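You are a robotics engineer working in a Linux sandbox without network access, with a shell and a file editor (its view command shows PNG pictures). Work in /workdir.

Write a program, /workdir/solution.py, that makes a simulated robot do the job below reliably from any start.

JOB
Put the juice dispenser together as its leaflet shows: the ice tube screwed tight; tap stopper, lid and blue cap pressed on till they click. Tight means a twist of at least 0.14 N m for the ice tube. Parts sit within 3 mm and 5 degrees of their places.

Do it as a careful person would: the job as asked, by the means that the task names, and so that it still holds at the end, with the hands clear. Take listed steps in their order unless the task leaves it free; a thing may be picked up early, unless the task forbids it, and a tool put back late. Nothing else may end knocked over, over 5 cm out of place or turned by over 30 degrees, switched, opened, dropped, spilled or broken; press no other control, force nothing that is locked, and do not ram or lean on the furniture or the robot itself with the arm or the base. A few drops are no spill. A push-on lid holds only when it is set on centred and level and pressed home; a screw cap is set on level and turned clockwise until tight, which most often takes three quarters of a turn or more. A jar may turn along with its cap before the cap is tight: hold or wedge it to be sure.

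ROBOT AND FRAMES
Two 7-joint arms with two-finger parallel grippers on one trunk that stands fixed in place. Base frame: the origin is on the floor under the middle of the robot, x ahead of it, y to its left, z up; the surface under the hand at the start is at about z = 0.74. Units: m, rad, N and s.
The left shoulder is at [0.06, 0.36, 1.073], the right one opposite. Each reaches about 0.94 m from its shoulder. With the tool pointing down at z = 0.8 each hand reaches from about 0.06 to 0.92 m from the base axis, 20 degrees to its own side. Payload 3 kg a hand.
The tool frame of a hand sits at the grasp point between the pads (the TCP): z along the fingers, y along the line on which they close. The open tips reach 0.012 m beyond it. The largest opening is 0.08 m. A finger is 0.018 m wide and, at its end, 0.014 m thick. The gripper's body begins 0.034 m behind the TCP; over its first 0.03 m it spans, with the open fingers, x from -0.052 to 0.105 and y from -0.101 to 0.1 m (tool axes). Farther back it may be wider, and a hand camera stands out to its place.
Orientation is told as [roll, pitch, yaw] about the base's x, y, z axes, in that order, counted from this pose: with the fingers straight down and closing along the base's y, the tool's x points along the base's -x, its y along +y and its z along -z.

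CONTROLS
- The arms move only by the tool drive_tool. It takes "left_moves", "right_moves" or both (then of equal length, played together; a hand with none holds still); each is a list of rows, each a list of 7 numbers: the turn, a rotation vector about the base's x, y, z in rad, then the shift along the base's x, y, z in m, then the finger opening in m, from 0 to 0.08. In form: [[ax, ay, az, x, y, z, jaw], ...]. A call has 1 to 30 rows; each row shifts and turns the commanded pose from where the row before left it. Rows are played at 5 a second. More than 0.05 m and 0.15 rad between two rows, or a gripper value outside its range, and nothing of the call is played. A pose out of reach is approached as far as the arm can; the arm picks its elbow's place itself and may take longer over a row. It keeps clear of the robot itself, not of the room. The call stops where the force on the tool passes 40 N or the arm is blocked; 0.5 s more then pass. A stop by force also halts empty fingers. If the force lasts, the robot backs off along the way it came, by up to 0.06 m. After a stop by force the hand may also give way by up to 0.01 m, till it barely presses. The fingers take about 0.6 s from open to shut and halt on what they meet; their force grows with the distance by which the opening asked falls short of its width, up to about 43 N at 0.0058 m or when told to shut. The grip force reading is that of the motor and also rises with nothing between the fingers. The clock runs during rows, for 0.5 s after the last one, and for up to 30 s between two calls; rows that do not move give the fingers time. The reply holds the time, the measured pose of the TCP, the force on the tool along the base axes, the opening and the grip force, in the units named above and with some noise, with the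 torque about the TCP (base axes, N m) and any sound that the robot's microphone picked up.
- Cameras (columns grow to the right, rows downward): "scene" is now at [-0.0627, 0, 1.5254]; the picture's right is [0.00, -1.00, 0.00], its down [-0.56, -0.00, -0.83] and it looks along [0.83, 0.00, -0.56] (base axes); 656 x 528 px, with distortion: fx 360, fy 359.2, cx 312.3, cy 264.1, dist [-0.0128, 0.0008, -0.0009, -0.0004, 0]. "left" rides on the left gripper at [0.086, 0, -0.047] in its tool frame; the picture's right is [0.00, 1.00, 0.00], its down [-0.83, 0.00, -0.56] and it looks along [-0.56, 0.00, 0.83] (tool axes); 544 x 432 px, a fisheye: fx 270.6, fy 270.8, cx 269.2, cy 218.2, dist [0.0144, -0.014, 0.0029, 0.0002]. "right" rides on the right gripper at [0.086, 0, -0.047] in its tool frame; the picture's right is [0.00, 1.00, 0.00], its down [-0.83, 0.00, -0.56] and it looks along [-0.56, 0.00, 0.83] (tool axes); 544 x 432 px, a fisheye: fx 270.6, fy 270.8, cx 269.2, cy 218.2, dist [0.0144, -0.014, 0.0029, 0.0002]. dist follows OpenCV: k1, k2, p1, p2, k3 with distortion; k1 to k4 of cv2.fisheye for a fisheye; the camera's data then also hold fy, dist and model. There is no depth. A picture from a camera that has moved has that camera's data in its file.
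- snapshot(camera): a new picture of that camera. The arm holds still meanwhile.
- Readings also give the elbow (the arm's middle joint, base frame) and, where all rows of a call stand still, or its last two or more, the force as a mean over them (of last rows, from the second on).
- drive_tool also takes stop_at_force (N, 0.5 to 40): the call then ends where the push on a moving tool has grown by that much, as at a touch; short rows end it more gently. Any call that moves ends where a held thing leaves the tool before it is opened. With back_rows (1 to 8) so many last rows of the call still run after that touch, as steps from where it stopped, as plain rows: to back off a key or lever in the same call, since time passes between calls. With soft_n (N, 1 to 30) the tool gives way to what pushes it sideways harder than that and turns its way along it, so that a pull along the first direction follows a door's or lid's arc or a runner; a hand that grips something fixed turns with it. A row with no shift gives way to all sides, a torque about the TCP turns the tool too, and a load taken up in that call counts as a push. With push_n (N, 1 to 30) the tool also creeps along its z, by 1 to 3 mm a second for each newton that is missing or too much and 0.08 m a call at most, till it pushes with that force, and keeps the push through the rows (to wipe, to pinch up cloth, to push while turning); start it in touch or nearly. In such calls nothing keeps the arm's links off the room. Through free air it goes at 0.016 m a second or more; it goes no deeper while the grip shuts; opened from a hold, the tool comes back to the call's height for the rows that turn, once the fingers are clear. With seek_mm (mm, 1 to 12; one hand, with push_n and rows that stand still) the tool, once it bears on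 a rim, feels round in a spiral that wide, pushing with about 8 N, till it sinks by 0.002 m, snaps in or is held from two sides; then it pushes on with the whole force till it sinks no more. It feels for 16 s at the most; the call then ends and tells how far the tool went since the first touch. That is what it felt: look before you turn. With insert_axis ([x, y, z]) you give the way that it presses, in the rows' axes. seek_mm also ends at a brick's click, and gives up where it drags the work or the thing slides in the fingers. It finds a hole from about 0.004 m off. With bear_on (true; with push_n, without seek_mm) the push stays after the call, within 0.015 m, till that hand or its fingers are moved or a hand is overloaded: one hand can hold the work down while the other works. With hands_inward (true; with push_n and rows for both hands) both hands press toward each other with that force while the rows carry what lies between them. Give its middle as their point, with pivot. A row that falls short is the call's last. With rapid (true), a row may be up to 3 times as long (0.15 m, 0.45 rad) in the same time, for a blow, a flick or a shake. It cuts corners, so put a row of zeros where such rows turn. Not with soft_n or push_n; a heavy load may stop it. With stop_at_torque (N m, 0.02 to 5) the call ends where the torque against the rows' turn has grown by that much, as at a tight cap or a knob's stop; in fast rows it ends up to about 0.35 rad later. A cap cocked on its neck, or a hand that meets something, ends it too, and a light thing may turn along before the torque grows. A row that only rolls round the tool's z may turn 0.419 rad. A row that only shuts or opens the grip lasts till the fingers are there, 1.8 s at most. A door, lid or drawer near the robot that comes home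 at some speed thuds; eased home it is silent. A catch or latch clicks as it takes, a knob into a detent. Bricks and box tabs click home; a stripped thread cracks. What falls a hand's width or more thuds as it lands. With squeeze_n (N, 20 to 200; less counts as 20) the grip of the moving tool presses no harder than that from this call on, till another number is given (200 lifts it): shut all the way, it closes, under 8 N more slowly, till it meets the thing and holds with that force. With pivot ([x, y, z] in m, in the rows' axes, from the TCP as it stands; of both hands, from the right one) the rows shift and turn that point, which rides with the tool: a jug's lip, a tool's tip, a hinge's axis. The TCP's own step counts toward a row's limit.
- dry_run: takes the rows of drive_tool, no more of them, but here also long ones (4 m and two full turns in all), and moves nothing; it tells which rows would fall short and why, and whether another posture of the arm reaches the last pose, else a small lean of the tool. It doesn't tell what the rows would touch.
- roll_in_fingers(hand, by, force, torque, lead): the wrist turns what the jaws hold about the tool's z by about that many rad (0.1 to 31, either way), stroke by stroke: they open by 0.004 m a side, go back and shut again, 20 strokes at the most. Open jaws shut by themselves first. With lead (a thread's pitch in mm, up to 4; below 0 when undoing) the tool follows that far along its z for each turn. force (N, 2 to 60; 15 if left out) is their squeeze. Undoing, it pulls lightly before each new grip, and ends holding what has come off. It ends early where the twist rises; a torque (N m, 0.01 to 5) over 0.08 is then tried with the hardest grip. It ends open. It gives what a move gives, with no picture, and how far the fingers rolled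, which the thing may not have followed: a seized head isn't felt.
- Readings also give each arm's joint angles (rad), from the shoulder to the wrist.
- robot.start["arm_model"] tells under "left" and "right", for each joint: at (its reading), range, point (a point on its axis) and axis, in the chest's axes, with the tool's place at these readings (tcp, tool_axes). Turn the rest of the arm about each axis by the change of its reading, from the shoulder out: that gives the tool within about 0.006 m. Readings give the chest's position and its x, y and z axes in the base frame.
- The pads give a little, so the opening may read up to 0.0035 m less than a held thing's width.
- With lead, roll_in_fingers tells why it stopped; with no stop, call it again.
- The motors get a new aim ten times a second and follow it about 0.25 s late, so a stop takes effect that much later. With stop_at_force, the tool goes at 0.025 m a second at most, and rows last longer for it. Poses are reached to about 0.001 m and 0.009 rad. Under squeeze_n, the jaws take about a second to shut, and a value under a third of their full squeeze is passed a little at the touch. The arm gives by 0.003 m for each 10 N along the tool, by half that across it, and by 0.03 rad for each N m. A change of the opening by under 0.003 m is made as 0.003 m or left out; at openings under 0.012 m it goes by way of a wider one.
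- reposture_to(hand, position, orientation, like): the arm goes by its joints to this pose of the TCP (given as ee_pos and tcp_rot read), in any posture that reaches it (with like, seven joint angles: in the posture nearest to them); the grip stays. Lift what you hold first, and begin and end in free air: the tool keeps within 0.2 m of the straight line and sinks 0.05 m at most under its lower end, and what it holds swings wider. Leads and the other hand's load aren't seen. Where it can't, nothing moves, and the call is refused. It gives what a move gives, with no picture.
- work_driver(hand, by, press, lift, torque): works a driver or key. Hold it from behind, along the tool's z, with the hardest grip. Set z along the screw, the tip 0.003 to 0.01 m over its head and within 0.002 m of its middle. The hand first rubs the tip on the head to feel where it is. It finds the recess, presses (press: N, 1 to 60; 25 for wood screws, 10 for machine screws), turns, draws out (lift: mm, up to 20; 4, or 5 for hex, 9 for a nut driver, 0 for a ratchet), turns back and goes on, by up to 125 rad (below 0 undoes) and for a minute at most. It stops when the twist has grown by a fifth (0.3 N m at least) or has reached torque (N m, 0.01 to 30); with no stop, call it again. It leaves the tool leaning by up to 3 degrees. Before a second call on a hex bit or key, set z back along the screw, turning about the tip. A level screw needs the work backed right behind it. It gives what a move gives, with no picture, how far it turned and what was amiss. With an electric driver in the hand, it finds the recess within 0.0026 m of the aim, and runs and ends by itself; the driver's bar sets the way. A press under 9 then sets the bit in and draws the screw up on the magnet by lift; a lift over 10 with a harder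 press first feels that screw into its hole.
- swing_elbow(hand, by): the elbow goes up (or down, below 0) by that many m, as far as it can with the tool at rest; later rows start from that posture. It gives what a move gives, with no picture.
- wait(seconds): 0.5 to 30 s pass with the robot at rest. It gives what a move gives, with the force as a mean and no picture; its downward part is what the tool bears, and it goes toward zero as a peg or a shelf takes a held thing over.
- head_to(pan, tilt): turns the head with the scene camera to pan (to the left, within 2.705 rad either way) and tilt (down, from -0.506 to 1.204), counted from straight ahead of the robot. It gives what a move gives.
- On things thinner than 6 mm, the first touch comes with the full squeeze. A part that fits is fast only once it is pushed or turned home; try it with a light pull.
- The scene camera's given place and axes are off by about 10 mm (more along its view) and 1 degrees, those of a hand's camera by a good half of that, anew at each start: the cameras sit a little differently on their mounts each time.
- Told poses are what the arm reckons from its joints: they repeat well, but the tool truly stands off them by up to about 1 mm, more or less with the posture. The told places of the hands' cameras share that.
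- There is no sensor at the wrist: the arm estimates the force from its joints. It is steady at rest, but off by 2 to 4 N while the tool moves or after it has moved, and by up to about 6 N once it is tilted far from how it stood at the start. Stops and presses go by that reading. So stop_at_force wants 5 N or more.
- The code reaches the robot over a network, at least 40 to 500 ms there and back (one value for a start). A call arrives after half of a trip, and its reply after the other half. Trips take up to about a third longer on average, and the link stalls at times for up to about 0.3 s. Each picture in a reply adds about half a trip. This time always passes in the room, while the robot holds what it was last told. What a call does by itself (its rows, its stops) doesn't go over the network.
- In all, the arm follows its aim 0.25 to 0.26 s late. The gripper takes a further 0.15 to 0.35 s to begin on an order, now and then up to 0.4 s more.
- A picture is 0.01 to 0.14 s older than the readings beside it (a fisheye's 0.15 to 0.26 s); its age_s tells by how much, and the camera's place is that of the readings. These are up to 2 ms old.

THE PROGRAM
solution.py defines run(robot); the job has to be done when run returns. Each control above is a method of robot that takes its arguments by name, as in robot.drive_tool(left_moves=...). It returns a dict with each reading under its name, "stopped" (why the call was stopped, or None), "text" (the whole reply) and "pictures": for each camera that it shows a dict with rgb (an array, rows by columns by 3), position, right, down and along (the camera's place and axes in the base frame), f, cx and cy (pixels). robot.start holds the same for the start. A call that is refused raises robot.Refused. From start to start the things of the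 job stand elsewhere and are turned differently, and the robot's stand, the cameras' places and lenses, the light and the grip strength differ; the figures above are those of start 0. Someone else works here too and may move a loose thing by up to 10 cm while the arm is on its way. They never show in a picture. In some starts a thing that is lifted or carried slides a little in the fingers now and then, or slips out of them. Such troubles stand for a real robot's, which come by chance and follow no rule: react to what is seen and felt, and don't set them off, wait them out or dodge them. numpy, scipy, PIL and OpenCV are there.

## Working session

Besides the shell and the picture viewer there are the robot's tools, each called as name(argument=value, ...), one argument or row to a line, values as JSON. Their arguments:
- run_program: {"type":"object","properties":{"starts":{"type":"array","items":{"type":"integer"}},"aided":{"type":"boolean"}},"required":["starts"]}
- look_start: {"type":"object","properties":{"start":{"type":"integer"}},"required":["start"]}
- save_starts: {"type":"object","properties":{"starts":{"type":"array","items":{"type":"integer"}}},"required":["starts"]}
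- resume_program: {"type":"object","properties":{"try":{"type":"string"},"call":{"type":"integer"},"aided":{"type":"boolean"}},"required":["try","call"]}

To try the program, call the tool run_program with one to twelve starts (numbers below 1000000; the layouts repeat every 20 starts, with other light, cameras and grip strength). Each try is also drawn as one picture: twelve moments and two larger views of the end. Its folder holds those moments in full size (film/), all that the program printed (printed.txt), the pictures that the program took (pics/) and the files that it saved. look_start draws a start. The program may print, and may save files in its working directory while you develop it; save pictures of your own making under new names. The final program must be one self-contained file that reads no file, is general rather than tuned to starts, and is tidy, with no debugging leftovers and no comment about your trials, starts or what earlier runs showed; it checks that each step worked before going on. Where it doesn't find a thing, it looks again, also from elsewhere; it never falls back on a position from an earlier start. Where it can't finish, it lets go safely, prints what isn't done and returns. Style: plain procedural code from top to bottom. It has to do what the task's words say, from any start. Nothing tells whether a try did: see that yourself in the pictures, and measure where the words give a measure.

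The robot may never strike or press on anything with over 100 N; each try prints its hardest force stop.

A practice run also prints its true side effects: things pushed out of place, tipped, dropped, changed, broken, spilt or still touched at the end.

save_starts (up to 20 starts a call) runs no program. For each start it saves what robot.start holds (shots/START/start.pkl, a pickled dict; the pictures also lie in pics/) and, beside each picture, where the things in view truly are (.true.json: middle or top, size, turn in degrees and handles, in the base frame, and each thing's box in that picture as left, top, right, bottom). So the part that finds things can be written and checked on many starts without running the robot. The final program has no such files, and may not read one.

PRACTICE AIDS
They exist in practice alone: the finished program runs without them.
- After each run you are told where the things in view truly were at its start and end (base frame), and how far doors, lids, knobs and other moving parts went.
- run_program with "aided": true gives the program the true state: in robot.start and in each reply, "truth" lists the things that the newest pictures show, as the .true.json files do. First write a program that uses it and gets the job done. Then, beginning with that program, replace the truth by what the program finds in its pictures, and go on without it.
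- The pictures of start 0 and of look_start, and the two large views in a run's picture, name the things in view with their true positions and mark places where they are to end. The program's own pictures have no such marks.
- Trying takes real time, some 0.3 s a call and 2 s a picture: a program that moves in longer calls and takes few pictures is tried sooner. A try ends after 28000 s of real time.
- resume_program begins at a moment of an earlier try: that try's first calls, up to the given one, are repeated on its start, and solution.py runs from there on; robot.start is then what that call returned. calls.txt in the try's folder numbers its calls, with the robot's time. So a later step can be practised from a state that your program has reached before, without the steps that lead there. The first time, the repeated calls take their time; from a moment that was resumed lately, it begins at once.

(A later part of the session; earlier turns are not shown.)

run_program(
  starts=[314,320,322,323,325,327,328,329,330,331,333,335],
  aided=true,
)

```text
start 314: the program ran to its end; ended at 554 s after 276 calls; force stops 0; side effects: none; picture: runs/050_start314/film.png
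truly, at the start (base frame, m): dispenser stand middle [0.409, 0.215, 0.808], turned 41.0 degrees; drip cup middle [0.355, 0.015, 0.754], turned -90.0 degrees; drip grid middle [0.357, -0.08, 0.773], turned -90.0 degrees; dispenser tank middle [0.467, 0.52, 0.811], turned -90.0 degrees; tap stopper middle [0.425, -0.045, 0.759], turned -90.0 degrees; ice tube middle [0.53, 0.4, 0.828], turned -90.0 degrees; dispenser lid middle [0.513, -0.002, 0.759], turned -90.0 degrees; ice tube cap middle [0.475, -0.125, 0.753], turned -90.0 degrees; dispenser leaflet middle [0.742, 0.268, 0.873], turned -83.0 degrees; dispenser parts tray middle [0.445, -0.05, 0.754], turned -90.0 degrees; dispenser tank tray middle [0.445, 0.48, 0.747], turned -90.0 degrees; ripe mango bottle middle [0.535, -0.46, 0.814], turned -40.0 degrees; green mango bottle middle [0.695, -0.46, 0.814], turned 10.0 degrees
truly, at the end (base frame, m): dispenser stand middle [0.463, 0.216, 0.808], turned -70.0 degrees; drip cup middle [0.405, 0.195, 0.762], turned -63.0 degrees; drip grid middle [0.406, 0.195, 0.771], turned -24.0 degrees; dispenser tank middle [0.475, 0.22, 0.912], turned -70.0 degrees; tap stopper middle [0.405, 0.195, 0.882], turned -71.0 degrees; ice tube middle [0.497, 0.228, 0.934], turned -107.0 degrees; dispenser lid middle [0.497, 0.228, 0.986], turned -57.0 degrees; ice tube cap middle [0.497, 0.228, 1.016], turned -84.0 degrees; ripe mango bottle middle [0.535, -0.46, 0.814], turned -40.0 degrees; green mango bottle middle [0.535, -0.545, 0.814], turned -15.0 degrees; dispenser tank tray middle [0.445, 0.48, 0.747], turned -90.0 degrees; mango milk bottle middle [0.535, -0.63, 0.814], turned 60.0 degrees; green mango bottle middle [0.695, -0.46, 0.814], turned 10.0 degrees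; mango milk bottle middle [0.695, -0.545, 0.814], turned 35.0 degrees
Trouble: the right hand was stopped: stopped in row 2 (right hand): the held thing left the tool; the commanded pose is now the measured one
The dispenser is put together.

start 320: the program ran to its end; ended at 707 s after 343 calls; force stops 0; side effects: none; picture: runs/050_start320/film.png
truly, at the start (base frame, m): dispenser stand middle [0.761, 0.157, 0.808], turned 82.0 degrees; drip cup middle [0.653, -0.084, 0.754], turned -92.0 degrees; drip grid middle [0.652, -0.179, 0.773], turned -92.0 degrees; dispenser tank middle [0.757, 0.461, 0.811], turned -91.0 degrees; tap stopper middle [0.721, -0.146, 0.759], turned -92.0 degrees; ice tube middle [0.818, 0.339, 0.828], turned -91.0 degrees; dispenser lid middle [0.81, -0.106, 0.759], turned -92.0 degrees; ice tube cap middle [0.768, -0.228, 0.753], turned -92.0 degrees; dispenser tank tray middle [0.735, 0.421, 0.747], turned -91.0 degrees; dispenser parts tray middle [0.74, -0.152, 0.754], turned -92.0 degrees; dispenser leaflet middle [1.037, 0.221, 0.873], turned -97.0 degrees
truly, at the end (base frame, m): dispenser stand middle [0.672, 0.135, 0.808], turned -68.0 degrees; drip cup middle [0.617, 0.112, 0.762], turned -56.0 degrees; drip grid middle [0.617, 0.112, 0.771], turned -78.0 degrees; dispenser tank middle [0.684, 0.139, 0.912], turned -69.0 degrees; tap stopper middle [0.615, 0.113, 0.882], turned -77.0 degrees; ice tube middle [0.706, 0.148, 0.934], turned -92.0 degrees; dispenser lid middle [0.706, 0.148, 0.986], turned -38.0 degrees; ice tube cap middle [0.706, 0.148, 1.016], turned -94.0 degrees
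Trouble: the right hand was stopped: stopped in row 2 (right hand): the held thing left the tool; the commanded pose is now the measured one
Trouble: the lid did not go into its place
The dispenser is put together.

start 322: the program ran to its end; ended at 443 s after 236 calls; force stops 0; side effects: none; picture: runs/050_start322/film.png
truly, at the start (base frame, m): dispenser stand middle [0.403, 0.067, 0.808], turned -60.0 degrees; drip cup middle [0.354, -0.133, 0.754], turned -90.0 degrees; drip grid middle [0.356, -0.228, 0.773], turned -90.0 degrees; dispenser tank middle [0.465, 0.379, 0.811], turned -92.0 degrees; tap stopper middle [0.424, -0.193, 0.759], turned -90.0 degrees; ice tube middle [0.523, 0.256, 0.828], turned -92.0 degrees; dispenser lid middle [0.512, -0.149, 0.759], turned -90.0 degrees; ice tube cap middle [0.474, -0.272, 0.753], turned -90.0 degrees; dispenser leaflet middle [0.743, 0.042, 0.873], turned -83.0 degrees; dispenser parts tray middle [0.444, -0.197, 0.754], turned -90.0 degrees; ripe mango bottle middle [0.535, -0.61, 0.814], turned -40.0 degrees; dispenser tank tray middle [0.441, 0.34, 0.747], turned -92.0 degrees; green mango bottle middle [0.695, -0.61, 0.814], turned 10.0 degrees; green mango bottle middle [0.535, -0.695, 0.814], turned -15.0 degrees
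truly, at the end (base frame, m): dispenser stand middle [0.459, 0.039, 0.808], turned -66.0 degrees; drip cup middle [0.404, 0.013, 0.762], turned -3.0 degrees; drip grid middle [0.404, 0.013, 0.771], turned 141.0 degrees; dispenser tank middle [0.47, 0.043, 0.912], turned -65.0 degrees; tap stopper middle [0.404, 0.012, 0.882], turned 141.0 degrees; ice tube middle [0.492, 0.053, 0.934], turned -89.0 degrees; dispenser lid middle [0.492, 0.053, 0.986], turned -60.0 degrees; ice tube cap middle [0.492, 0.053, 1.016], turned -97.0 degrees; dispenser tank tray middle [0.441, 0.34, 0.747], turned -92.0 degrees; ripe mango bottle middle [0.535, -0.61, 0.814], turned -40.0 degrees; dispenser parts tray middle [0.444, -0.197, 0.754], turned -90.0 degrees
The dispenser is put together.

start 323: the program ran to its end; ended at 472 s after 233 calls; force stops 0; side effects: none; picture: runs/050_start323/film.png
truly, at the start (base frame, m): dispenser stand middle [0.58, 0.116, 0.808], turned -90.0 degrees; drip cup middle [0.447, -0.052, 0.754], turned -85.0 degrees; drip grid middle [0.457, -0.147, 0.773], turned -85.0 degrees; dispenser tank middle [0.552, 0.469, 0.811], turned -88.0 degrees; tap stopper middle [0.522, -0.106, 0.759], turned -85.0 degrees; ice tube middle [0.618, 0.351, 0.828], turned -88.0 degrees; dispenser lid middle [0.606, -0.056, 0.759], turned -85.0 degrees; ice tube cap middle [0.579, -0.181, 0.753], turned -85.0 degrees; dispenser leaflet middle [0.849, 0.141, 0.873], turned -81.0 degrees; dispenser tank tray middle [0.531, 0.428, 0.747], turned -88.0 degrees; ripe mango bottle middle [0.635, -0.51, 0.814], turned -40.0 degrees; dispenser parts tray middle [0.542, -0.109, 0.754], turned -85.0 degrees; green mango bottle middle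 [0.795, -0.51, 0.814], turned 10.0 degrees
truly, at the end (base frame, m): dispenser stand middle [0.511, 0.201, 0.808], turned -60.0 degrees; drip cup middle [0.459, 0.17, 0.762], turned -53.0 degrees; drip grid middle [0.458, 0.171, 0.771], turned -14.0 degrees; dispenser tank middle [0.522, 0.207, 0.912], turned -60.0 degrees; tap stopper middle [0.459, 0.17, 0.882], turned -72.0 degrees; ice tube middle [0.542, 0.219, 0.934], turned -105.0 degrees; dispenser lid middle [0.542, 0.219, 0.986], turned -54.0 degrees; ice tube cap middle [0.542, 0.219, 1.016], turned -94.0 degrees; dispenser tank tray middle [0.531, 0.428, 0.747], turned -88.0 degrees; ripe mango bottle middle [0.635, -0.51, 0.814], turned -40.0 degrees; green mango bottle middle [0.635, -0.595, 0.814], turned -15.0 degrees
The dispenser is put together.

start 325: the program ran to its end; ended at 512 s after 254 calls; force stops 0; side effects: none; picture: runs/050_start325/film.png
truly, at the start (base frame, m): dispenser stand middle [0.413, 0.262, 0.808], turned 140.0 degrees; drip cup middle [0.35, 0.055, 0.754], turned -92.0 degrees; drip grid middle [0.349, -0.04, 0.773], turned -92.0 degrees; dispenser tank middle [0.454, 0.586, 0.811], turned -96.0 degrees; tap stopper middle [0.419, -0.007, 0.759], turned -92.0 degrees; ice tube middle [0.505, 0.46, 0.828], turned -96.0 degrees; dispenser lid middle [0.508, 0.033, 0.759], turned -92.0 degrees; ice tube cap middle [0.466, -0.089, 0.753], turned -92.0 degrees; dispenser leaflet middle [0.729, 0.25, 0.873], turned -93.0 degrees; dispenser tank tray middle [0.428, 0.548, 0.747], turned -96.0 degrees; green mango bottle middle [0.695, -0.41, 0.814], turned 10.0 degrees; ripe mango bottle middle [0.535, -0.41, 0.814], turned -40.0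 degrees; dispenser parts tray middle [0.438, -0.013, 0.754], turned -92.0 degrees
truly, at the end (base frame, m): dispenser stand middle [0.465, 0.267, 0.808], turned -83.0 degrees; drip cup middle [0.403, 0.26, 0.762], turned -70.0 degrees; drip grid middle [0.404, 0.259, 0.771], turned -52.0 degrees; dispenser tank middle [0.477, 0.269, 0.912], turned -82.0 degrees; tap stopper middle [0.404, 0.259, 0.882], turned -108.0 degrees; ice tube middle [0.5, 0.272, 0.934], turned -104.0 degrees; dispenser lid middle [0.5, 0.272, 0.986], turned -58.0 degrees; ice tube cap middle [0.5, 0.272, 1.016], turned -80.0 degrees; ripe mango bottle middle [0.535, -0.41, 0.814], turned -40.0 degrees; green mango bottle middle [0.535, -0.495, 0.814], turned -15.0 degrees; dispenser tank tray middle [0.428, 0.548, 0.747], turned -96.0 degrees; mango milk bottle middle [0.535, -0.58, 0.814], turned 60.0 degrees; green mango bottle middle [0.695, -0.41, 0.814], turned 10.0 degrees; mango milk bottle middle [0.695, -0.495, 0.814], turned 35.0 degrees
Trouble: the left hand fell short of its aim
Trouble: the left hand fell short of its aim
The dispenser is put together.

start 327: the program ran to its end; ended at 427 s after 237 calls; force stops 0; side effects: none; picture: runs/050_start327/film.png
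truly, at the start (base frame, m): dispenser stand middle [0.462, 0.162, 0.808], turned -93.0 degrees; drip cup middle [0.358, -0.021, 0.754], turned -90.0 degrees; drip grid middle [0.36, -0.116, 0.773], turned -90.0 degrees; dispenser tank middle [0.468, 0.435, 0.811], turned -93.0 degrees; tap stopper middle [0.428, -0.081, 0.759], turned -90.0 degrees; ice tube middle [0.525, 0.312, 0.828], turned -93.0 degrees; dispenser lid middle [0.516, -0.038, 0.759], turned -90.0 degrees; ice tube cap middle [0.478, -0.161, 0.753], turned -90.0 degrees; dispenser tank tray middle [0.444, 0.396, 0.747], turned -93.0 degrees; dispenser parts tray middle [0.448, -0.086, 0.754], turned -90.0 degrees; dispenser leaflet middle [0.74, 0.129, 0.873], turned -99.0 degrees; ripe mango bottle middle [0.535, -0.51, 0.814], turned -40.0 degrees; green mango bottle middle [0.695, -0.51, 0.814], turned 10.0 degrees
truly, at the end (base frame, m): dispenser stand middle [0.448, 0.153, 0.808], turned -72.0 degrees; drip cup middle [0.391, 0.134, 0.762], turned -50.0 degrees; drip grid middle [0.391, 0.133, 0.771], turned -10.0 degrees; dispenser tank middle [0.46, 0.158, 0.912], turned -73.0 degrees; tap stopper middle [0.39, 0.136, 0.882], turned -59.0 degrees; ice tube middle [0.482, 0.165, 0.934], turned -130.0 degrees; dispenser lid middle [0.482, 0.165, 0.986], turned -54.0 degrees; ice tube cap middle [0.482, 0.165, 1.016], turned -84.0 degrees; ripe mango bottle middle [0.535, -0.51, 0.814], turned -40.0 degrees; dispenser tank tray middle [0.444, 0.396, 0.747], turned -93.0 degrees; green mango bottle middle [0.535, -0.595, 0.814], turned -15.0 degrees; green mango bottle middle [0.695, -0.51, 0.814], turned 10.0 degrees; mango milk bottle middle [0.535, -0.68, 0.814], turned 60.0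 degrees
The dispenser is put together.

start 328: the program ran to its end; ended at 395 s after 219 calls; force stops 0; side effects: none; picture: runs/050_start328/film.png
truly, at the start (base frame, m): dispenser stand middle [0.681, 0.126, 0.808], turned -78.0 degrees; drip cup middle [0.605, -0.085, 0.754], turned -90.0 degrees; drip grid middle [0.607, -0.18, 0.773], turned -90.0 degrees; dispenser tank middle [0.719, 0.436, 0.811], turned -90.0 degrees; tap stopper middle [0.675, -0.145, 0.759], turned -90.0 degrees; ice tube middle [0.782, 0.316, 0.828], turned -90.0 degrees; dispenser lid middle [0.763, -0.102, 0.759], turned -90.0 degrees; ice tube cap middle [0.725, -0.225, 0.753], turned -90.0 degrees; dispenser parts tray middle [0.695, -0.15, 0.754], turned -90.0 degrees; dispenser tank tray middle [0.697, 0.396, 0.747], turned -90.0 degrees; dispenser leaflet middle [0.986, 0.098, 0.873], turned -82.0 degrees
truly, at the end (base frame, m): dispenser stand middle [0.681, 0.127, 0.808], turned -79.0 degrees; drip cup middle [0.621, 0.115, 0.762], turned -75.0 degrees; drip grid middle [0.62, 0.114, 0.771], turned -87.0 degrees; dispenser tank middle [0.694, 0.13, 0.912], turned -80.0 degrees; tap stopper middle [0.621, 0.117, 0.882], turned -89.0 degrees; ice tube middle [0.717, 0.134, 0.934], turned -87.0 degrees; dispenser lid middle [0.717, 0.134, 0.986], turned -64.0 degrees; ice tube cap middle [0.717, 0.134, 1.016], turned -105.0 degrees
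The dispenser is put together.

start 329: the program ran to its end; ended at 441 s after 237 calls; force stops 0; side effects: none; picture: runs/050_start329/film.png
truly, at the start (base frame, m): dispenser stand middle [0.46, 0.165, 0.808], turned 88.0 degrees; drip cup middle [0.41, -0.039, 0.754], turned -94.0 degrees; drip grid middle [0.406, -0.134, 0.773], turned -94.0 degrees; dispenser tank middle [0.501, 0.484, 0.811], turned -86.0 degrees; tap stopper middle [0.476, -0.104, 0.759], turned -94.0 degrees; ice tube middle [0.572, 0.368, 0.828], turned -86.0 degrees; dispenser lid middle [0.566, -0.066, 0.759], turned -94.0 degrees; ice tube cap middle [0.521, -0.187, 0.753], turned -94.0 degrees; ripe mango bottle middle [0.585, -0.51, 0.814], turned -40.0 degrees; dispenser parts tray middle [0.495, -0.11, 0.754], turned -94.0 degrees; green mango bottle middle [0.745, -0.51, 0.814], turned 10.0 degrees; dispenser leaflet middle [0.798, 0.166, 0.873], turned -94.0 degrees; green mango bottle middle [0.585, -0.595, 0.814], turned -15.0 degrees; mango milk bottle middle [0.745, -0.595, 0.814], turned 35.0 degrees
truly, at the end (base frame, m): dispenser stand middle [0.466, 0.165, 0.808], turned -66.0 degrees; drip cup middle [0.411, 0.14, 0.762], turned -61.0 degrees; drip grid middle [0.41, 0.14, 0.771], turned -12.0 degrees; dispenser tank middle [0.478, 0.171, 0.912], turned -67.0 degrees; tap stopper middle [0.41, 0.143, 0.882], turned -72.0 degrees; ice tube middle [0.499, 0.18, 0.934], turned -89.0 degrees; dispenser lid middle [0.499, 0.18, 0.986], turned -53.0 degrees; ice tube cap middle [0.499, 0.18, 1.016], turned -93.0 degrees; ripe mango bottle middle [0.585, -0.51, 0.814], turned -40.0 degrees; dispenser tank tray middle [0.482, 0.443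, 0.747], turned -86.0 degrees; green mango bottle middle [0.585, -0.595, 0.814], turned -15.0 degrees
The dispenser is put together.

start 330: the program ran to its end; ended at 461 s after 251 calls; force stops 0; side effects: none; picture: runs/050_start330/film.png
truly, at the start (base frame, m): dispenser stand middle [0.394, 0.263, 0.808], turned -54.0 degrees; drip cup middle [0.348, 0.045, 0.754], turned -92.0 degrees; drip grid middle [0.347, -0.05, 0.773], turned -92.0 degrees; dispenser tank middle [0.466, 0.567, 0.811], turned -94.0 degrees; tap stopper middle [0.416, -0.018, 0.759], turned -92.0 degrees; ice tube middle [0.521, 0.443, 0.828], turned -94.0 degrees; dispenser lid middle [0.506, 0.022, 0.759], turned -92.0 degrees; ice tube cap middle [0.463, -0.099, 0.753], turned -92.0 degrees; dispenser leaflet middle [0.745, 0.233, 0.873], turned -83.0 degrees; green mango bottle middle [0.695, -0.41, 0.814], turned 10.0 degrees; dispenser tank tray middle [0.442, 0.529, 0.747], turned -94.0 degrees; dispenser parts tray middle [0.436, -0.023, 0.754], turned -92.0 degrees; ripe mango bottle middle [0.535, -0.41, 0.814], turned -40.0 degrees; mango milk bottle middle [0.695, -0.495, 0.814], turned 35.0 degrees
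truly, at the end (base frame, m): dispenser stand middle [0.485, 0.269, 0.808], turned -54.0 degrees; drip cup middle [0.435, 0.234, 0.762], turned -50.0 degrees; drip grid middle [0.435, 0.234, 0.771], turned -20.0 degrees; dispenser tank middle [0.495, 0.277, 0.912], turned -53.0 degrees; tap stopper middle [0.436, 0.233, 0.882], turned -78.0 degrees; ice tube middle [0.513, 0.291, 0.934], turned -145.0 degrees; dispenser lid middle [0.513, 0.291, 0.986], turned -58.0 degrees; ice tube cap middle [0.513, 0.291, 1.016], turned -81.0 degrees; ripe mango bottle middle [0.535, -0.41, 0.814], turned -40.0 degrees; green mango bottle middle [0.535, -0.495, 0.814], turned -15.0 degrees; dispenser tank tray middle [0.442, 0.529, 0.747], turned -94.0 degrees; mango milk bottle middle [0.535, -0.58, 0.814], turned 60.0 degrees; green mango bottle middle [0.695, -0.41, 0.814], turned 10.0 degrees; mango milk bottle middle [0.695, -0.495, 0.814], turned 35.0 degrees
Trouble: the left hand fell short of its aim
The dispenser is put together.

start 331: the program ran to its end; ended at 69 s after 45 calls; force stops 0; side effects: none; picture: runs/050_start331/film.png
truly, at the start (base frame, m): dispenser stand middle [0.461, 0.174, 0.808], turned 78.0 degrees; drip cup middle [0.356, -0.069, 0.754], turned -89.0 degrees; drip grid middle [0.361, -0.164, 0.773], turned -89.0 degrees; dispenser tank middle [0.474, 0.526, 0.811], turned -90.0 degrees; tap stopper middle [0.428, -0.127, 0.759], turned -89.0 degrees; ice tube middle [0.538, 0.406, 0.828], turned -90.0 degrees; dispenser lid middle [0.515, -0.082, 0.759], turned -89.0 degrees; ice tube cap middle [0.479, -0.206, 0.753], turned -89.0 degrees; dispenser leaflet middle [0.73, 0.114, 0.873], turned -90.0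 degrees; green mango bottle middle [0.695, -0.51, 0.814], turned 10.0 degrees; ripe mango bottle middle [0.535, -0.51, 0.814], turned -40.0 degrees; dispenser parts tray middle [0.448, -0.132, 0.754], turned -89.0 degrees; dispenser tank tray middle [0.452, 0.486, 0.747], turned -90.0 degrees
truly, at the end (base frame, m): dispenser stand middle [0.461, 0.174, 0.808], turned 78.0 degrees; drip cup middle [0.356, -0.069, 0.754], turned -89.0 degrees; drip grid middle [0.361, -0.164, 0.773], turned -89.0 degrees; dispenser tank middle [0.474, 0.526, 0.811], turned -90.0 degrees; tap stopper middle [0.428, -0.127, 0.759], turned -89.0 degrees; ice tube middle [0.538, 0.406, 0.828], turned -90.0 degrees; dispenser lid middle [0.515, -0.082, 0.759], turned -89.0 degrees; ice tube cap middle [0.479, -0.206, 0.753], turned -89.0 degrees; ripe mango bottle middle [0.535, -0.51, 0.814], turned -40.0 degrees; dispenser tank tray middle [0.452, 0.486, 0.747], turned -90.0 degrees; green mango bottle middle [0.535, -0.595, 0.814], turned -15.0 degrees; dispenser parts tray middle [0.448, -0.132, 0.754], turned -89.0 degrees; green mango bottle middle [0.695, -0.51, 0.814], turned 10.0 degrees; mango milk bottle middle [0.535, -0.68, 0.814], turned 60.0 degrees
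Trouble: the right hand was stopped: stopped in row 1 (right hand): the arm was blocked (arm near the robot's body); the commanded pose is now the measured one
Trouble: the right hand fell short of its aim
Trouble: the right hand fell short of its aim
Trouble: the right hand fell short of its aim
Trouble: the right hand fell short of its aim
Not done: cup, grid, tank, stopper, tube, lid, cap.

start 333: the program ran to its end; ended at 644 s after 299 calls; force stops 0; side effects: none; picture: runs/050_start333/film.png
truly, at the start (base frame, m): dispenser stand middle [0.57, 0.211, 0.808], turned -95.0 degrees; drip cup middle [0.459, -0.013, 0.754], turned -94.0 degrees; drip grid middle [0.454, -0.108, 0.773], turned -94.0 degrees; dispenser tank middle [0.562, 0.562, 0.811], turned -86.0 degrees; tap stopper middle [0.524, -0.078, 0.759], turned -94.0 degrees; ice tube middle [0.633, 0.447, 0.828], turned -86.0 degrees; dispenser lid middle [0.615, -0.041, 0.759], turned -94.0 degrees; ice tube cap middle [0.569, -0.161, 0.753], turned -94.0 degrees; ripe mango bottle middle [0.635, -0.46, 0.814], turned -40.0 degrees; dispenser parts tray middle [0.544, -0.084, 0.754], turned -94.0 degrees; green mango bottle middle [0.795, -0.46, 0.814], turned 10.0 degrees; green mango bottle middle [0.635, -0.545, 0.814], turned -15.0 degrees; dispenser leaflet middle [0.859, 0.205, 0.873], turned -84.0 degrees; mango milk bottle middle [0.795, -0.545, 0.814], turned 35.0 degrees; dispenser tank tray middle [0.543, 0.521, 0.747], turned -86.0 degrees
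truly, at the end (base frame, m): dispenser stand middle [0.609, 0.214, 0.808], turned -71.0 degrees; drip cup middle [0.552, 0.193, 0.762], turned -64.0 degrees; drip grid middle [0.552, 0.194, 0.771], turned -48.0 degrees; dispenser tank middle [0.621, 0.218, 0.912], turned -72.0 degrees; tap stopper middle [0.551, 0.196, 0.882], turned -87.0 degrees; ice tube middle [0.644, 0.226, 0.934], turned -97.0 degrees; dispenser lid middle [0.644, 0.226, 0.986], turned -69.0 degrees; ice tube cap middle [0.644, 0.226, 1.016], turned -90.0 degrees; ripe mango bottle middle [0.635, -0.46, 0.814], turned -40.0 degrees; dispenser tank tray middle [0.543, 0.521, 0.747], turned -86.0 degrees; green mango bottle middle [0.635, -0.545, 0.814], turned -15.0 degrees
Trouble: the cup did not go into its place
Trouble: it found no way there; nothing moved
Trouble: the cup did not go into its place
Trouble: it found no way there; nothing moved
The dispenser is put together.

start 335: the program ran to its end; ended at 475 s after 234 calls; force stops 0; side effects: none; picture: runs/050_start335/film.png
truly, at the start (base frame, m): dispenser stand middle [0.528, 0.205, 0.808], turned -129.0 degrees; drip cup middle [0.402, 0.009, 0.754], turned -92.0 degrees; drip grid middle [0.4, -0.086, 0.773], turned -92.0 degrees; dispenser tank middle [0.489, 0.539, 0.811], turned -88.0 degrees; tap stopper middle [0.469, -0.054, 0.759], turned -92.0 degrees; ice tube middle [0.557, 0.422, 0.828], turned -88.0 degrees; dispenser lid middle [0.559, -0.014, 0.759], turned -92.0 degrees; ice tube cap middle [0.516, -0.136, 0.753], turned -92.0 degrees; ripe mango bottle middle [0.585, -0.46, 0.814], turned -40.0 degrees; dispenser parts tray middle [0.489, -0.059, 0.754], turned -92.0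 degrees; dispenser tank tray middle [0.468, 0.499, 0.747], turned -88.0 degrees; dispenser leaflet middle [0.799, 0.185, 0.873], turned -90.0 degrees; green mango bottle middle [0.745, -0.46, 0.814], turned 10.0 degrees; green mango bottle middle [0.585, -0.545, 0.814], turned -15.0 degrees
truly, at the end (base frame, m): dispenser stand middle [0.517, 0.213, 0.808], turned -76.0 degrees; drip cup middle [0.457, 0.2, 0.762], turned -76.0 degrees; drip grid middle [0.456, 0.2, 0.771], turned -47.0 degrees; dispenser tank middle [0.529, 0.216, 0.912], turned -76.0 degrees; tap stopper middle [0.458, 0.198, 0.882], turned -94.0 degrees; ice tube middle [0.552, 0.221, 0.934], turned -95.0 degrees; dispenser lid middle [0.552, 0.221, 0.986], turned -57.0 degrees; ice tube cap middle [0.552, 0.221, 1.016], turned -89.0 degrees; ripe mango bottle middle [0.585, -0.46, 0.814], turned -40.0 degrees; dispenser tank tray middle [0.468, 0.499, 0.747], turned -88.0 degrees; green mango bottle middle [0.585, -0.545, 0.814], turned -15.0 degrees; mango milk bottle middle [0.585, -0.63, 0.814], turned 60.0 degrees
The dispenser is put together.
```

```bash
cd /workdir; cat runs/050_start331/trace.txt | cut -c1-200 | grep -v is_there | head -50; cut -c1-230 runs/050_start331/moves.txt | tail -22; head -4 runs/050_start331/moves.txt | cut -c1-230; cat dev/mv.sh
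```

```text
[view 0 scene t=9 call 7]
[view 1 left t=13 call 10]
[view 2 left t=17 call 13]
[view 3 left t=22 call 16]
[view 4 left t=26 call 19]
  found stand ERR(0.2 -0.4 0.6) yaw -0.6 score=1.25 share=0.78
  mount left  shift=(-2.1 2.8 -6.4) turn=(0.2 -0.3 -0.5) rough=0.19 table=740.74
  leaflet leaflet at(636.3 114.5 740.0) share=0.88
[view 5 left t=39 call 23]
[view 6 left t=43 call 26]
  found tank ERR(0.3 -0.0 1.0) yaw 0.3 score=0.92 share=0.89
  found tube ERR(1.3 -0.2 -0.0) score=0.65 share=0.79
[view 7 right t=53 call 31]
[view 8 right t=57 call 34]
    <call 35 drive_tool t=58.2: right hand out of reach, approached as far as the arm can: row 1 (row 1: the arm would meet the robot's body; short by 0.031 m and 0.0 rad) | stopped in row 1 (right ha
Trouble: the right hand was stopped: stopped in row 1 (right hand): the arm was blocked (arm near the robot's body); the commanded pose is now the measured one
    <call 36 drive_tool t=59.1: right hand out of reach, approached as far as the arm can: row 1 (row 1: the arm would meet the robot's body; short by 0.034 m and 0.0 rad)>
    <call 37 drive_tool t=60.0: right hand out of reach, approached as far as the arm can: row 1 (row 1: the arm would meet the robot's body; short by 0.034 m and 0.0 rad)>
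Trouble: the right hand fell short of its aim
    <call 38 drive_tool t=60.9: right hand out of reach, approached as far as the arm can: row 1 (row 1: the arm would meet the robot's body; short by 0.034 m and 0.0 rad)>
    <call 39 drive_tool t=61.7: right hand out of reach, approached as far as the arm can: row 1 (row 1: the arm would meet the robot's body; short by 0.034 m and 0.0 rad)>
Trouble: the right hand fell short of its aim
    <call 40 drive_tool t=62.6: right hand out of reach, approached as far as the arm can: row 1 (row 1: the arm would meet the robot's body; short by 0.042 m and 0.052 rad)>
    <call 41 drive_tool t=63.5: right hand out of reach, approached as far as the arm can: row 1 (row 1: the arm would meet the robot's body; short by 0.042 m and 0.052 rad)>
Trouble: the right hand fell short of its aim
    <call 42 drive_tool t=64.4: right hand out of reach, approached as far as the arm can: row 1 (row 1: the arm would meet the robot's body; short by 0.042 m and 0.0 rad)>
    <call 43 drive_tool t=65.3: right hand out of reach, approached as far as the arm can: row 1 (row 1: the arm would meet the robot's body; short by 0.042 m and 0.0 rad)>
Trouble: the right hand fell short of its aim
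Not done: cup, grid, tank, stopper, tube, lid, cap.
  END dispenser stand (461.0 174.0 808.0) yaw 78.0 tilt 0 [0.74, 0.877]
  END drip cup (356.0 -69.0 754.0) yaw -89.0 tilt 0 [0.744, 0.764]
  END drip grid (361.0 -164.0 773.0) yaw -89.0 tilt 0 [0.768, 0.779]
  END dispenser tank (474.0 526.0 811.0) yaw -90.0 tilt 0 [0.744, 0.879]
  END tap stopper (428.0 -127.0 759.0) yaw -89.0 tilt 0 [0.744, 0.775]
  END ice tube (538.0 406.0 828.0) yaw -90.0 tilt 0 [0.744, 0.912]
  END dispenser lid (515.0 -82.0 759.0) yaw -89.0 tilt 0 [0.744, 0.774]
  END ice tube cap (479.0 -206.0 753.0) yaw -89.0 tilt 0 [0.744, 0.762]
5 head_ r t=7.9 (400.3 -420.4 1100.0) rot(0.0 0.0 0.0) open 80.0 grip 0 F(-1.1 0.2 0.8) M[-0.03 -0.08  0.04] q[-0.19 -0.66  0.02  2.62  0.01  1.19 -0.18] {'pan': 0, 'tilt': 0.6}
8 drive l t=11.9 (364.6 170.9 960.2) rot(0.1 -19.9 0.1) open 80.0 grip 0 F(1.9 -0.3 0.6) M[ 0.21  0.36 -0.02] q[ 0.12 -0.58  0.64  3.    0.29  0.38  0.46] {}
11 drive l t=15.8 (406.7 132.2 989.8) rot(0.4 -0.1 44.8) open 80.0 grip 0 F(-1.5 0.7 -1.1) M[-0.04 -0.08 -0.04] q[-0.19 -0.39  0.78  2.59  0.35  0.87  1.1 ] {}
14 drive l t=21.0 (448.7 168.0 998.5) rot(0.2 20.1 -44.8) open 80.0 grip 0 F(-2.4 0.1 -1.7) M[ 0.06 -0.44 -0.05] q[-0.09 -0.07  0.58  2.29 -0.07  1.24 -0.26] {}
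17 drive l t=25.3 (452.4 208.0 964.0) rot(-0.3 -0.2 -100.5) open 80.0 grip 0 F(1.3 -3.2 0.3) M[0.35 0.14 0.03] q[ 0.03 -0.22  0.35  2.61  0.12  0.75 -1.47] {}
20 drive l t=34.8 (452.1 207.0 979.8) rot(-0.3 -0.1 -100.4) open 80.0 grip 0 F(-1.5 0.0 -2.9) M[ 0.09 -0.01 -0.11] q[ 0.03 -0.26  0.34  2.6   0.12  0.8  -1.47] {}
21 drive l t=37.5 (409.4 513.0 1010.0) rot(0.0 0.2 -29.7) open 80.0 grip 0 F(0.2 -1.4 -1.8) M[ 0.25 -0.06  0.01] q[-0.52 -0.43  0.11  2.68  0.05  0.89 -0.97] {}
24 drive l t=41.5 (445.8 479.8 1017.3) rot(-0.1 15.2 20.0) open 80.0 grip 0 F(0.2 1.4 -2.8) M[-0.01  0.07  0.08] q[-0.61 -0.22  0.3   2.41  0.08  1.21 -0.02] {}
27 drive l t=46.6 (400.0 566.5 1099.4) rot(-0.1 -0.2 -0.2) open 80.0 grip 0 F(-0.5 -1.2 -1.2) M[ 0.2  -0.11  0.03] q[-0.66 -0.49  0.1   2.48  0.06  1.14 -0.6 ] {}
28 repos l t=48.6 (399.5 566.1 1099.5) rot(0.2 -0.1 0.1) open 80.0 grip 0 F(0.1 -0.6 0.1) M[ 0.15  0.07 -0.03] q[ 0.03 -0.56 -0.51  2.48 -0.29  1.18 -0.3 ] {'position': [0.4, 0.5659749990457524, 1.1], 'orientation': [0.0, 0.0, 0.0
29 drive r t=51.8 (396.1 -105.0 919.7) rot(0.0 0.1 -45.2) open 80.0 grip 0 F(-0.4 -0.7 0.3) M[ 0.08 -0.02  0.01] q[-0.13 -0.15  0.8   2.64  0.19  0.61  1.3 ] {}
32 drive r t=56.0 (344.4 -144.2 866.1) rot(0.0 -25.3 0.0) open 80.0 grip 0 F(-1.2 1.1 2.0) M[-0.04  0.04  0.03] q[-0.58 -0.37  1.31  3.02 -0.45 -0.12  1.24] {}
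35 drive r t=58.2 (344.4 -144.2 866.1) rot(0.0 -25.2 -0.1) open 80.0 grip 0 F(-1.5 1.2 2.0) M[-0.04  0.01  0.02] q[-0.57 -0.37  1.31  3.02 -0.45 -0.12  1.24] {}
36 drive r t=59.1 (344.4 -144.2 866.1) rot(0.0 -25.2 -0.1) open 80.0 grip 0 F(-1.4 1.2 2.0) M[-0.05  0.03  0.02] q[-0.57 -0.37  1.31  3.02 -0.45 -0.12  1.24] {}
37 drive r t=60.0 (344.4 -144.2 866.1) rot(0.0 -25.2 -0.1) open 80.0 grip 0 F(-1.4 1.3 2.0) M[-0.06  0.03  0.02] q[-0.57 -0.37  1.31  3.02 -0.45 -0.12  1.24] {}
38 drive r t=60.9 (344.4 -144.2 866.1) rot(0.0 -25.2 -0.1) open 80.0 grip 0 F(-1.4 1.3 1.9) M[-0.05  0.02  0.02] q[-0.57 -0.37  1.31  3.02 -0.45 -0.12  1.24] {}
39 drive r t=61.7 (344.4 -144.2 866.1) rot(0.0 -25.2 -0.1) open 80.0 grip 0 F(-1.4 1.1 1.9) M[-0.03  0.03  0.03] q[-0.57 -0.37  1.31  3.02 -0.45 -0.12  1.24] {}
40 drive r t=62.6 (344.4 -144.2 866.1) rot(0.0 -25.2 -0.1) open 80.0 grip 0 F(-1.4 1.3 1.9) M[-0.05  0.04  0.02] q[-0.57 -0.37  1.31  3.02 -0.45 -0.12  1.24] {}
41 drive r t=63.5 (344.4 -144.2 866.1) rot(0.0 -25.2 -0.1) open 80.0 grip 0 F(-1.5 1.3 1.8) M[-0.05  0.02  0.02] q[-0.57 -0.37  1.31  3.02 -0.45 -0.12  1.24] {}
42 drive r t=64.4 (344.4 -144.2 866.1) rot(0.0 -25.2 -0.1) open 80.0 grip 0 F(-1.4 1.3 2.1) M[-0.05  0.04  0.02] q[-0.57 -0.37  1.31  3.02 -0.45 -0.12  1.24] {}
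43 drive r t=65.3 (344.4 -144.2 866.1) rot(0.0 -25.2 -0.1) open 80.0 grip 0 F(-1.5 1.3 2.0) M[-0.05  0.03  0.02] q[-0.57 -0.37  1.31  3.02 -0.45 -0.12  1.24] {}
44 repos r t=68.2 (400.1 -379.9 1099.5) rot(-0.1 -0.1 0.0) open 80.0 grip 0 F(0.0 0.9 0.5) M[-0.03  0.16 -0.03] q[-0.09 -0.68  0.03  2.63  0.02  1.19 -0.08] {'position': [0.4, -0.38, 1.1], 'orientation': [0.0, 0.0, 0.0], 'like': [
1 drive l t=2.0 (399.3 420.4 1100.0) rot(-0.2 -0.2 0.1) open 80.0 grip 0 F(1.5 -1.0 -1.8) M[ 0.07  0.16 -0.05] q[ 0.03 -0.68 -0.18  2.62 -0.12  1.2  -0.07] {}
2 repos l t=3.3 (399.7 420.1 1100.2) rot(-0.1 0.0 0.2) open 80.0 grip 0 F(-1.5 0.3 -0.2) M[ 0.   -0.04 -0.03] q[-0.19 -0.66  0.01  2.62  0.01  1.19 -0.18] {'position': [0.4, 0.42, 1.1], 'orientation': [0.0, 0.0, 0.0], 'like': [0.2
3 drive r t=5.4 (399.4 -419.4 1099.2) rot(0.2 -0.2 0.0) open 80.0 grip 0 F(0.0 0.9 0.9) M[0.04 0.04 0.05] q[-0.04 -0.67 -0.12  2.62 -0.07  1.19 -0.11] {}
4 repos r t=6.5 (400.0 -420.1 1100.0) rot(0.0 0.0 0.0) open 80.0 grip 0 F(-0.9 0.0 1.2) M[ 0.01 -0.05  0.02] q[-0.19 -0.66  0.02  2.62  0.01  1.19 -0.18] {'position': [0.4, -0.42, 1.1], 'orientation': [0.0, 0.0, 0.0], 'like': [0.1
#!/bin/sh
sed -E 's/ +/ /g' runs/$1/moves.txt | awk -v a=$2 -v b=$3 '$1>=a && $1<=b' | cut -c1-200
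```

```bash
cd /workdir; for s in 325 330 333 320; do echo "--- $s"; grep -n -B5 -A2 "^Trouble" runs/050_start$s/trace.txt | grep -v is_there | cut -c1-220; done
```

```text
--- 325
1-[view 0 scene t=11 call 8]
2-    <call 9 drive_tool t=13.6: left hand out of reach, approached as far as the arm can: row 9 (row 9: joint 2, 4 at its end (1 is at the shoulder); short by 0.016 m and 0.035 rad)>
3-    <call 10 drive_tool t=14.3: left hand out of reach, approached as far as the arm can: row 1 (row 1: joint 2, 4 at its end (1 is at the shoulder); short by 0.014 m and 0.017 rad)>
4:Trouble: the left hand fell short of its aim
5-[view 1 left t=16 call 13]
6-[view 2 left t=20 call 16]
--
33-  ===== cup 
34-[view 11 left t=93 call 49]
36:Trouble: the left hand fell short of its aim
37-[view 12 right t=124 call 64]
38-[view 13 right t=128 call 67]
--- 330
1-[view 0 scene t=11 call 8]
2-    <call 9 drive_tool t=13.8: left hand out of reach, approached as far as the arm can: row 9 (row 9: joint 2, 4 at its end (1 is at the shoulder); short by 0.013 m and 0.017 rad)>
3-    <call 10 drive_tool t=14.6: left hand out of reach, approached as far as the arm can: row 1 (row 1: joint 2, 4 at its end (1 is at the shoulder); short by 0.011 m and 0.017 rad)>
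4:Trouble: the left hand fell short of its aim
5-[view 1 left t=17 call 13]
6-[view 2 left t=20 call 16]
--- 333
49-[view 17 right t=176 call 87]
50-  grip cup ERR(-2.7 -0.8 -0.2) tilt 0.2/1 share=0.87 shift=(0.7 0.6 -0.4) turn=(-0.0 0.1 0.1)
52-    <call 89 drive_tool t=180.0: stopped in row 5 (right hand): the force on the tool changed by as much as was asked; the commanded pose now lies on the row's line, as far along as the tool got>
53-  lowered  proud=(-0.7 1.2 3.3) heard=[]
54:Trouble: the cup did not go into its place
55:Trouble: it found no way there; nothing moved
56-[view 18 right t=199 call 97]
57-  grip cup ERR(-2.6 -1.1 0.3) tilt 0.6/2 share=0.85 shift=(-0.1 -0.1 -0.1) turn=(-0.1 -0.2 -0.1)
--
59-[view 19 right t=206 call 101]
60-  grip cup ERR(-3.5 -1.5 0.1) tilt 0.2/1 share=0.84 shift=(0.6 0.3 -0.3) turn=(-0.0 0.1 -0.0)
62-    <call 103 drive_tool t=209.9: stopped in row 5 (right hand): the force on the tool changed by as much as was asked; the commanded pose now lies on the row's line, as far along as the tool got>
63-  lowered  proud=(0.2 0.7 4.6) heard=[]
64:Trouble: the cup did not go into its place
65:Trouble: it found no way there; nothing moved
66-  dry  text=every row is in reach
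67-[view 20 right t=228 call 112]
--- 320
48-  shut  opening=57.20
49-[view 18 right t=186 call 102]
50-  grip cup ERR(0.6 0.9 -0.8) tilt 0.5/0 share=0.85 shift=(-0.3 -1.0 0.2) turn=(0.2 -0.5 -0.3)
52-    <call 104 drive_tool t=190.4: stopped in row 2 (right hand): the held thing left the tool; the commanded pose is now the measured one>
53:Trouble: the right hand was stopped: stopped in row 2 (right hand): the held thing left the tool; the commanded pose is now the measured one
54-[view 19 right t=202 call 113]
55-[view 20 right t=206 call 116]
--
156-[view 43 right t=525 call 266]
157-  grip lid ERR(0.5 0.9 -0.0) tilt 0.6/0 share=0.80 shift=(2.3 -0.1 5.9) turn=(0.1 -0.2 -0.4)
159-    <call 268 drive_tool t=531.4: stopped in row 22 (right hand): the held thing left the tool; the commanded pose is now the measured one>
160-  lowered  proud=(-0.3 0.3 6.5) heard=[]
161:Trouble: the lid did not go into its place
162-[view 44 right t=541 call 276]
163-[view 45 right t=545 call 279]
```

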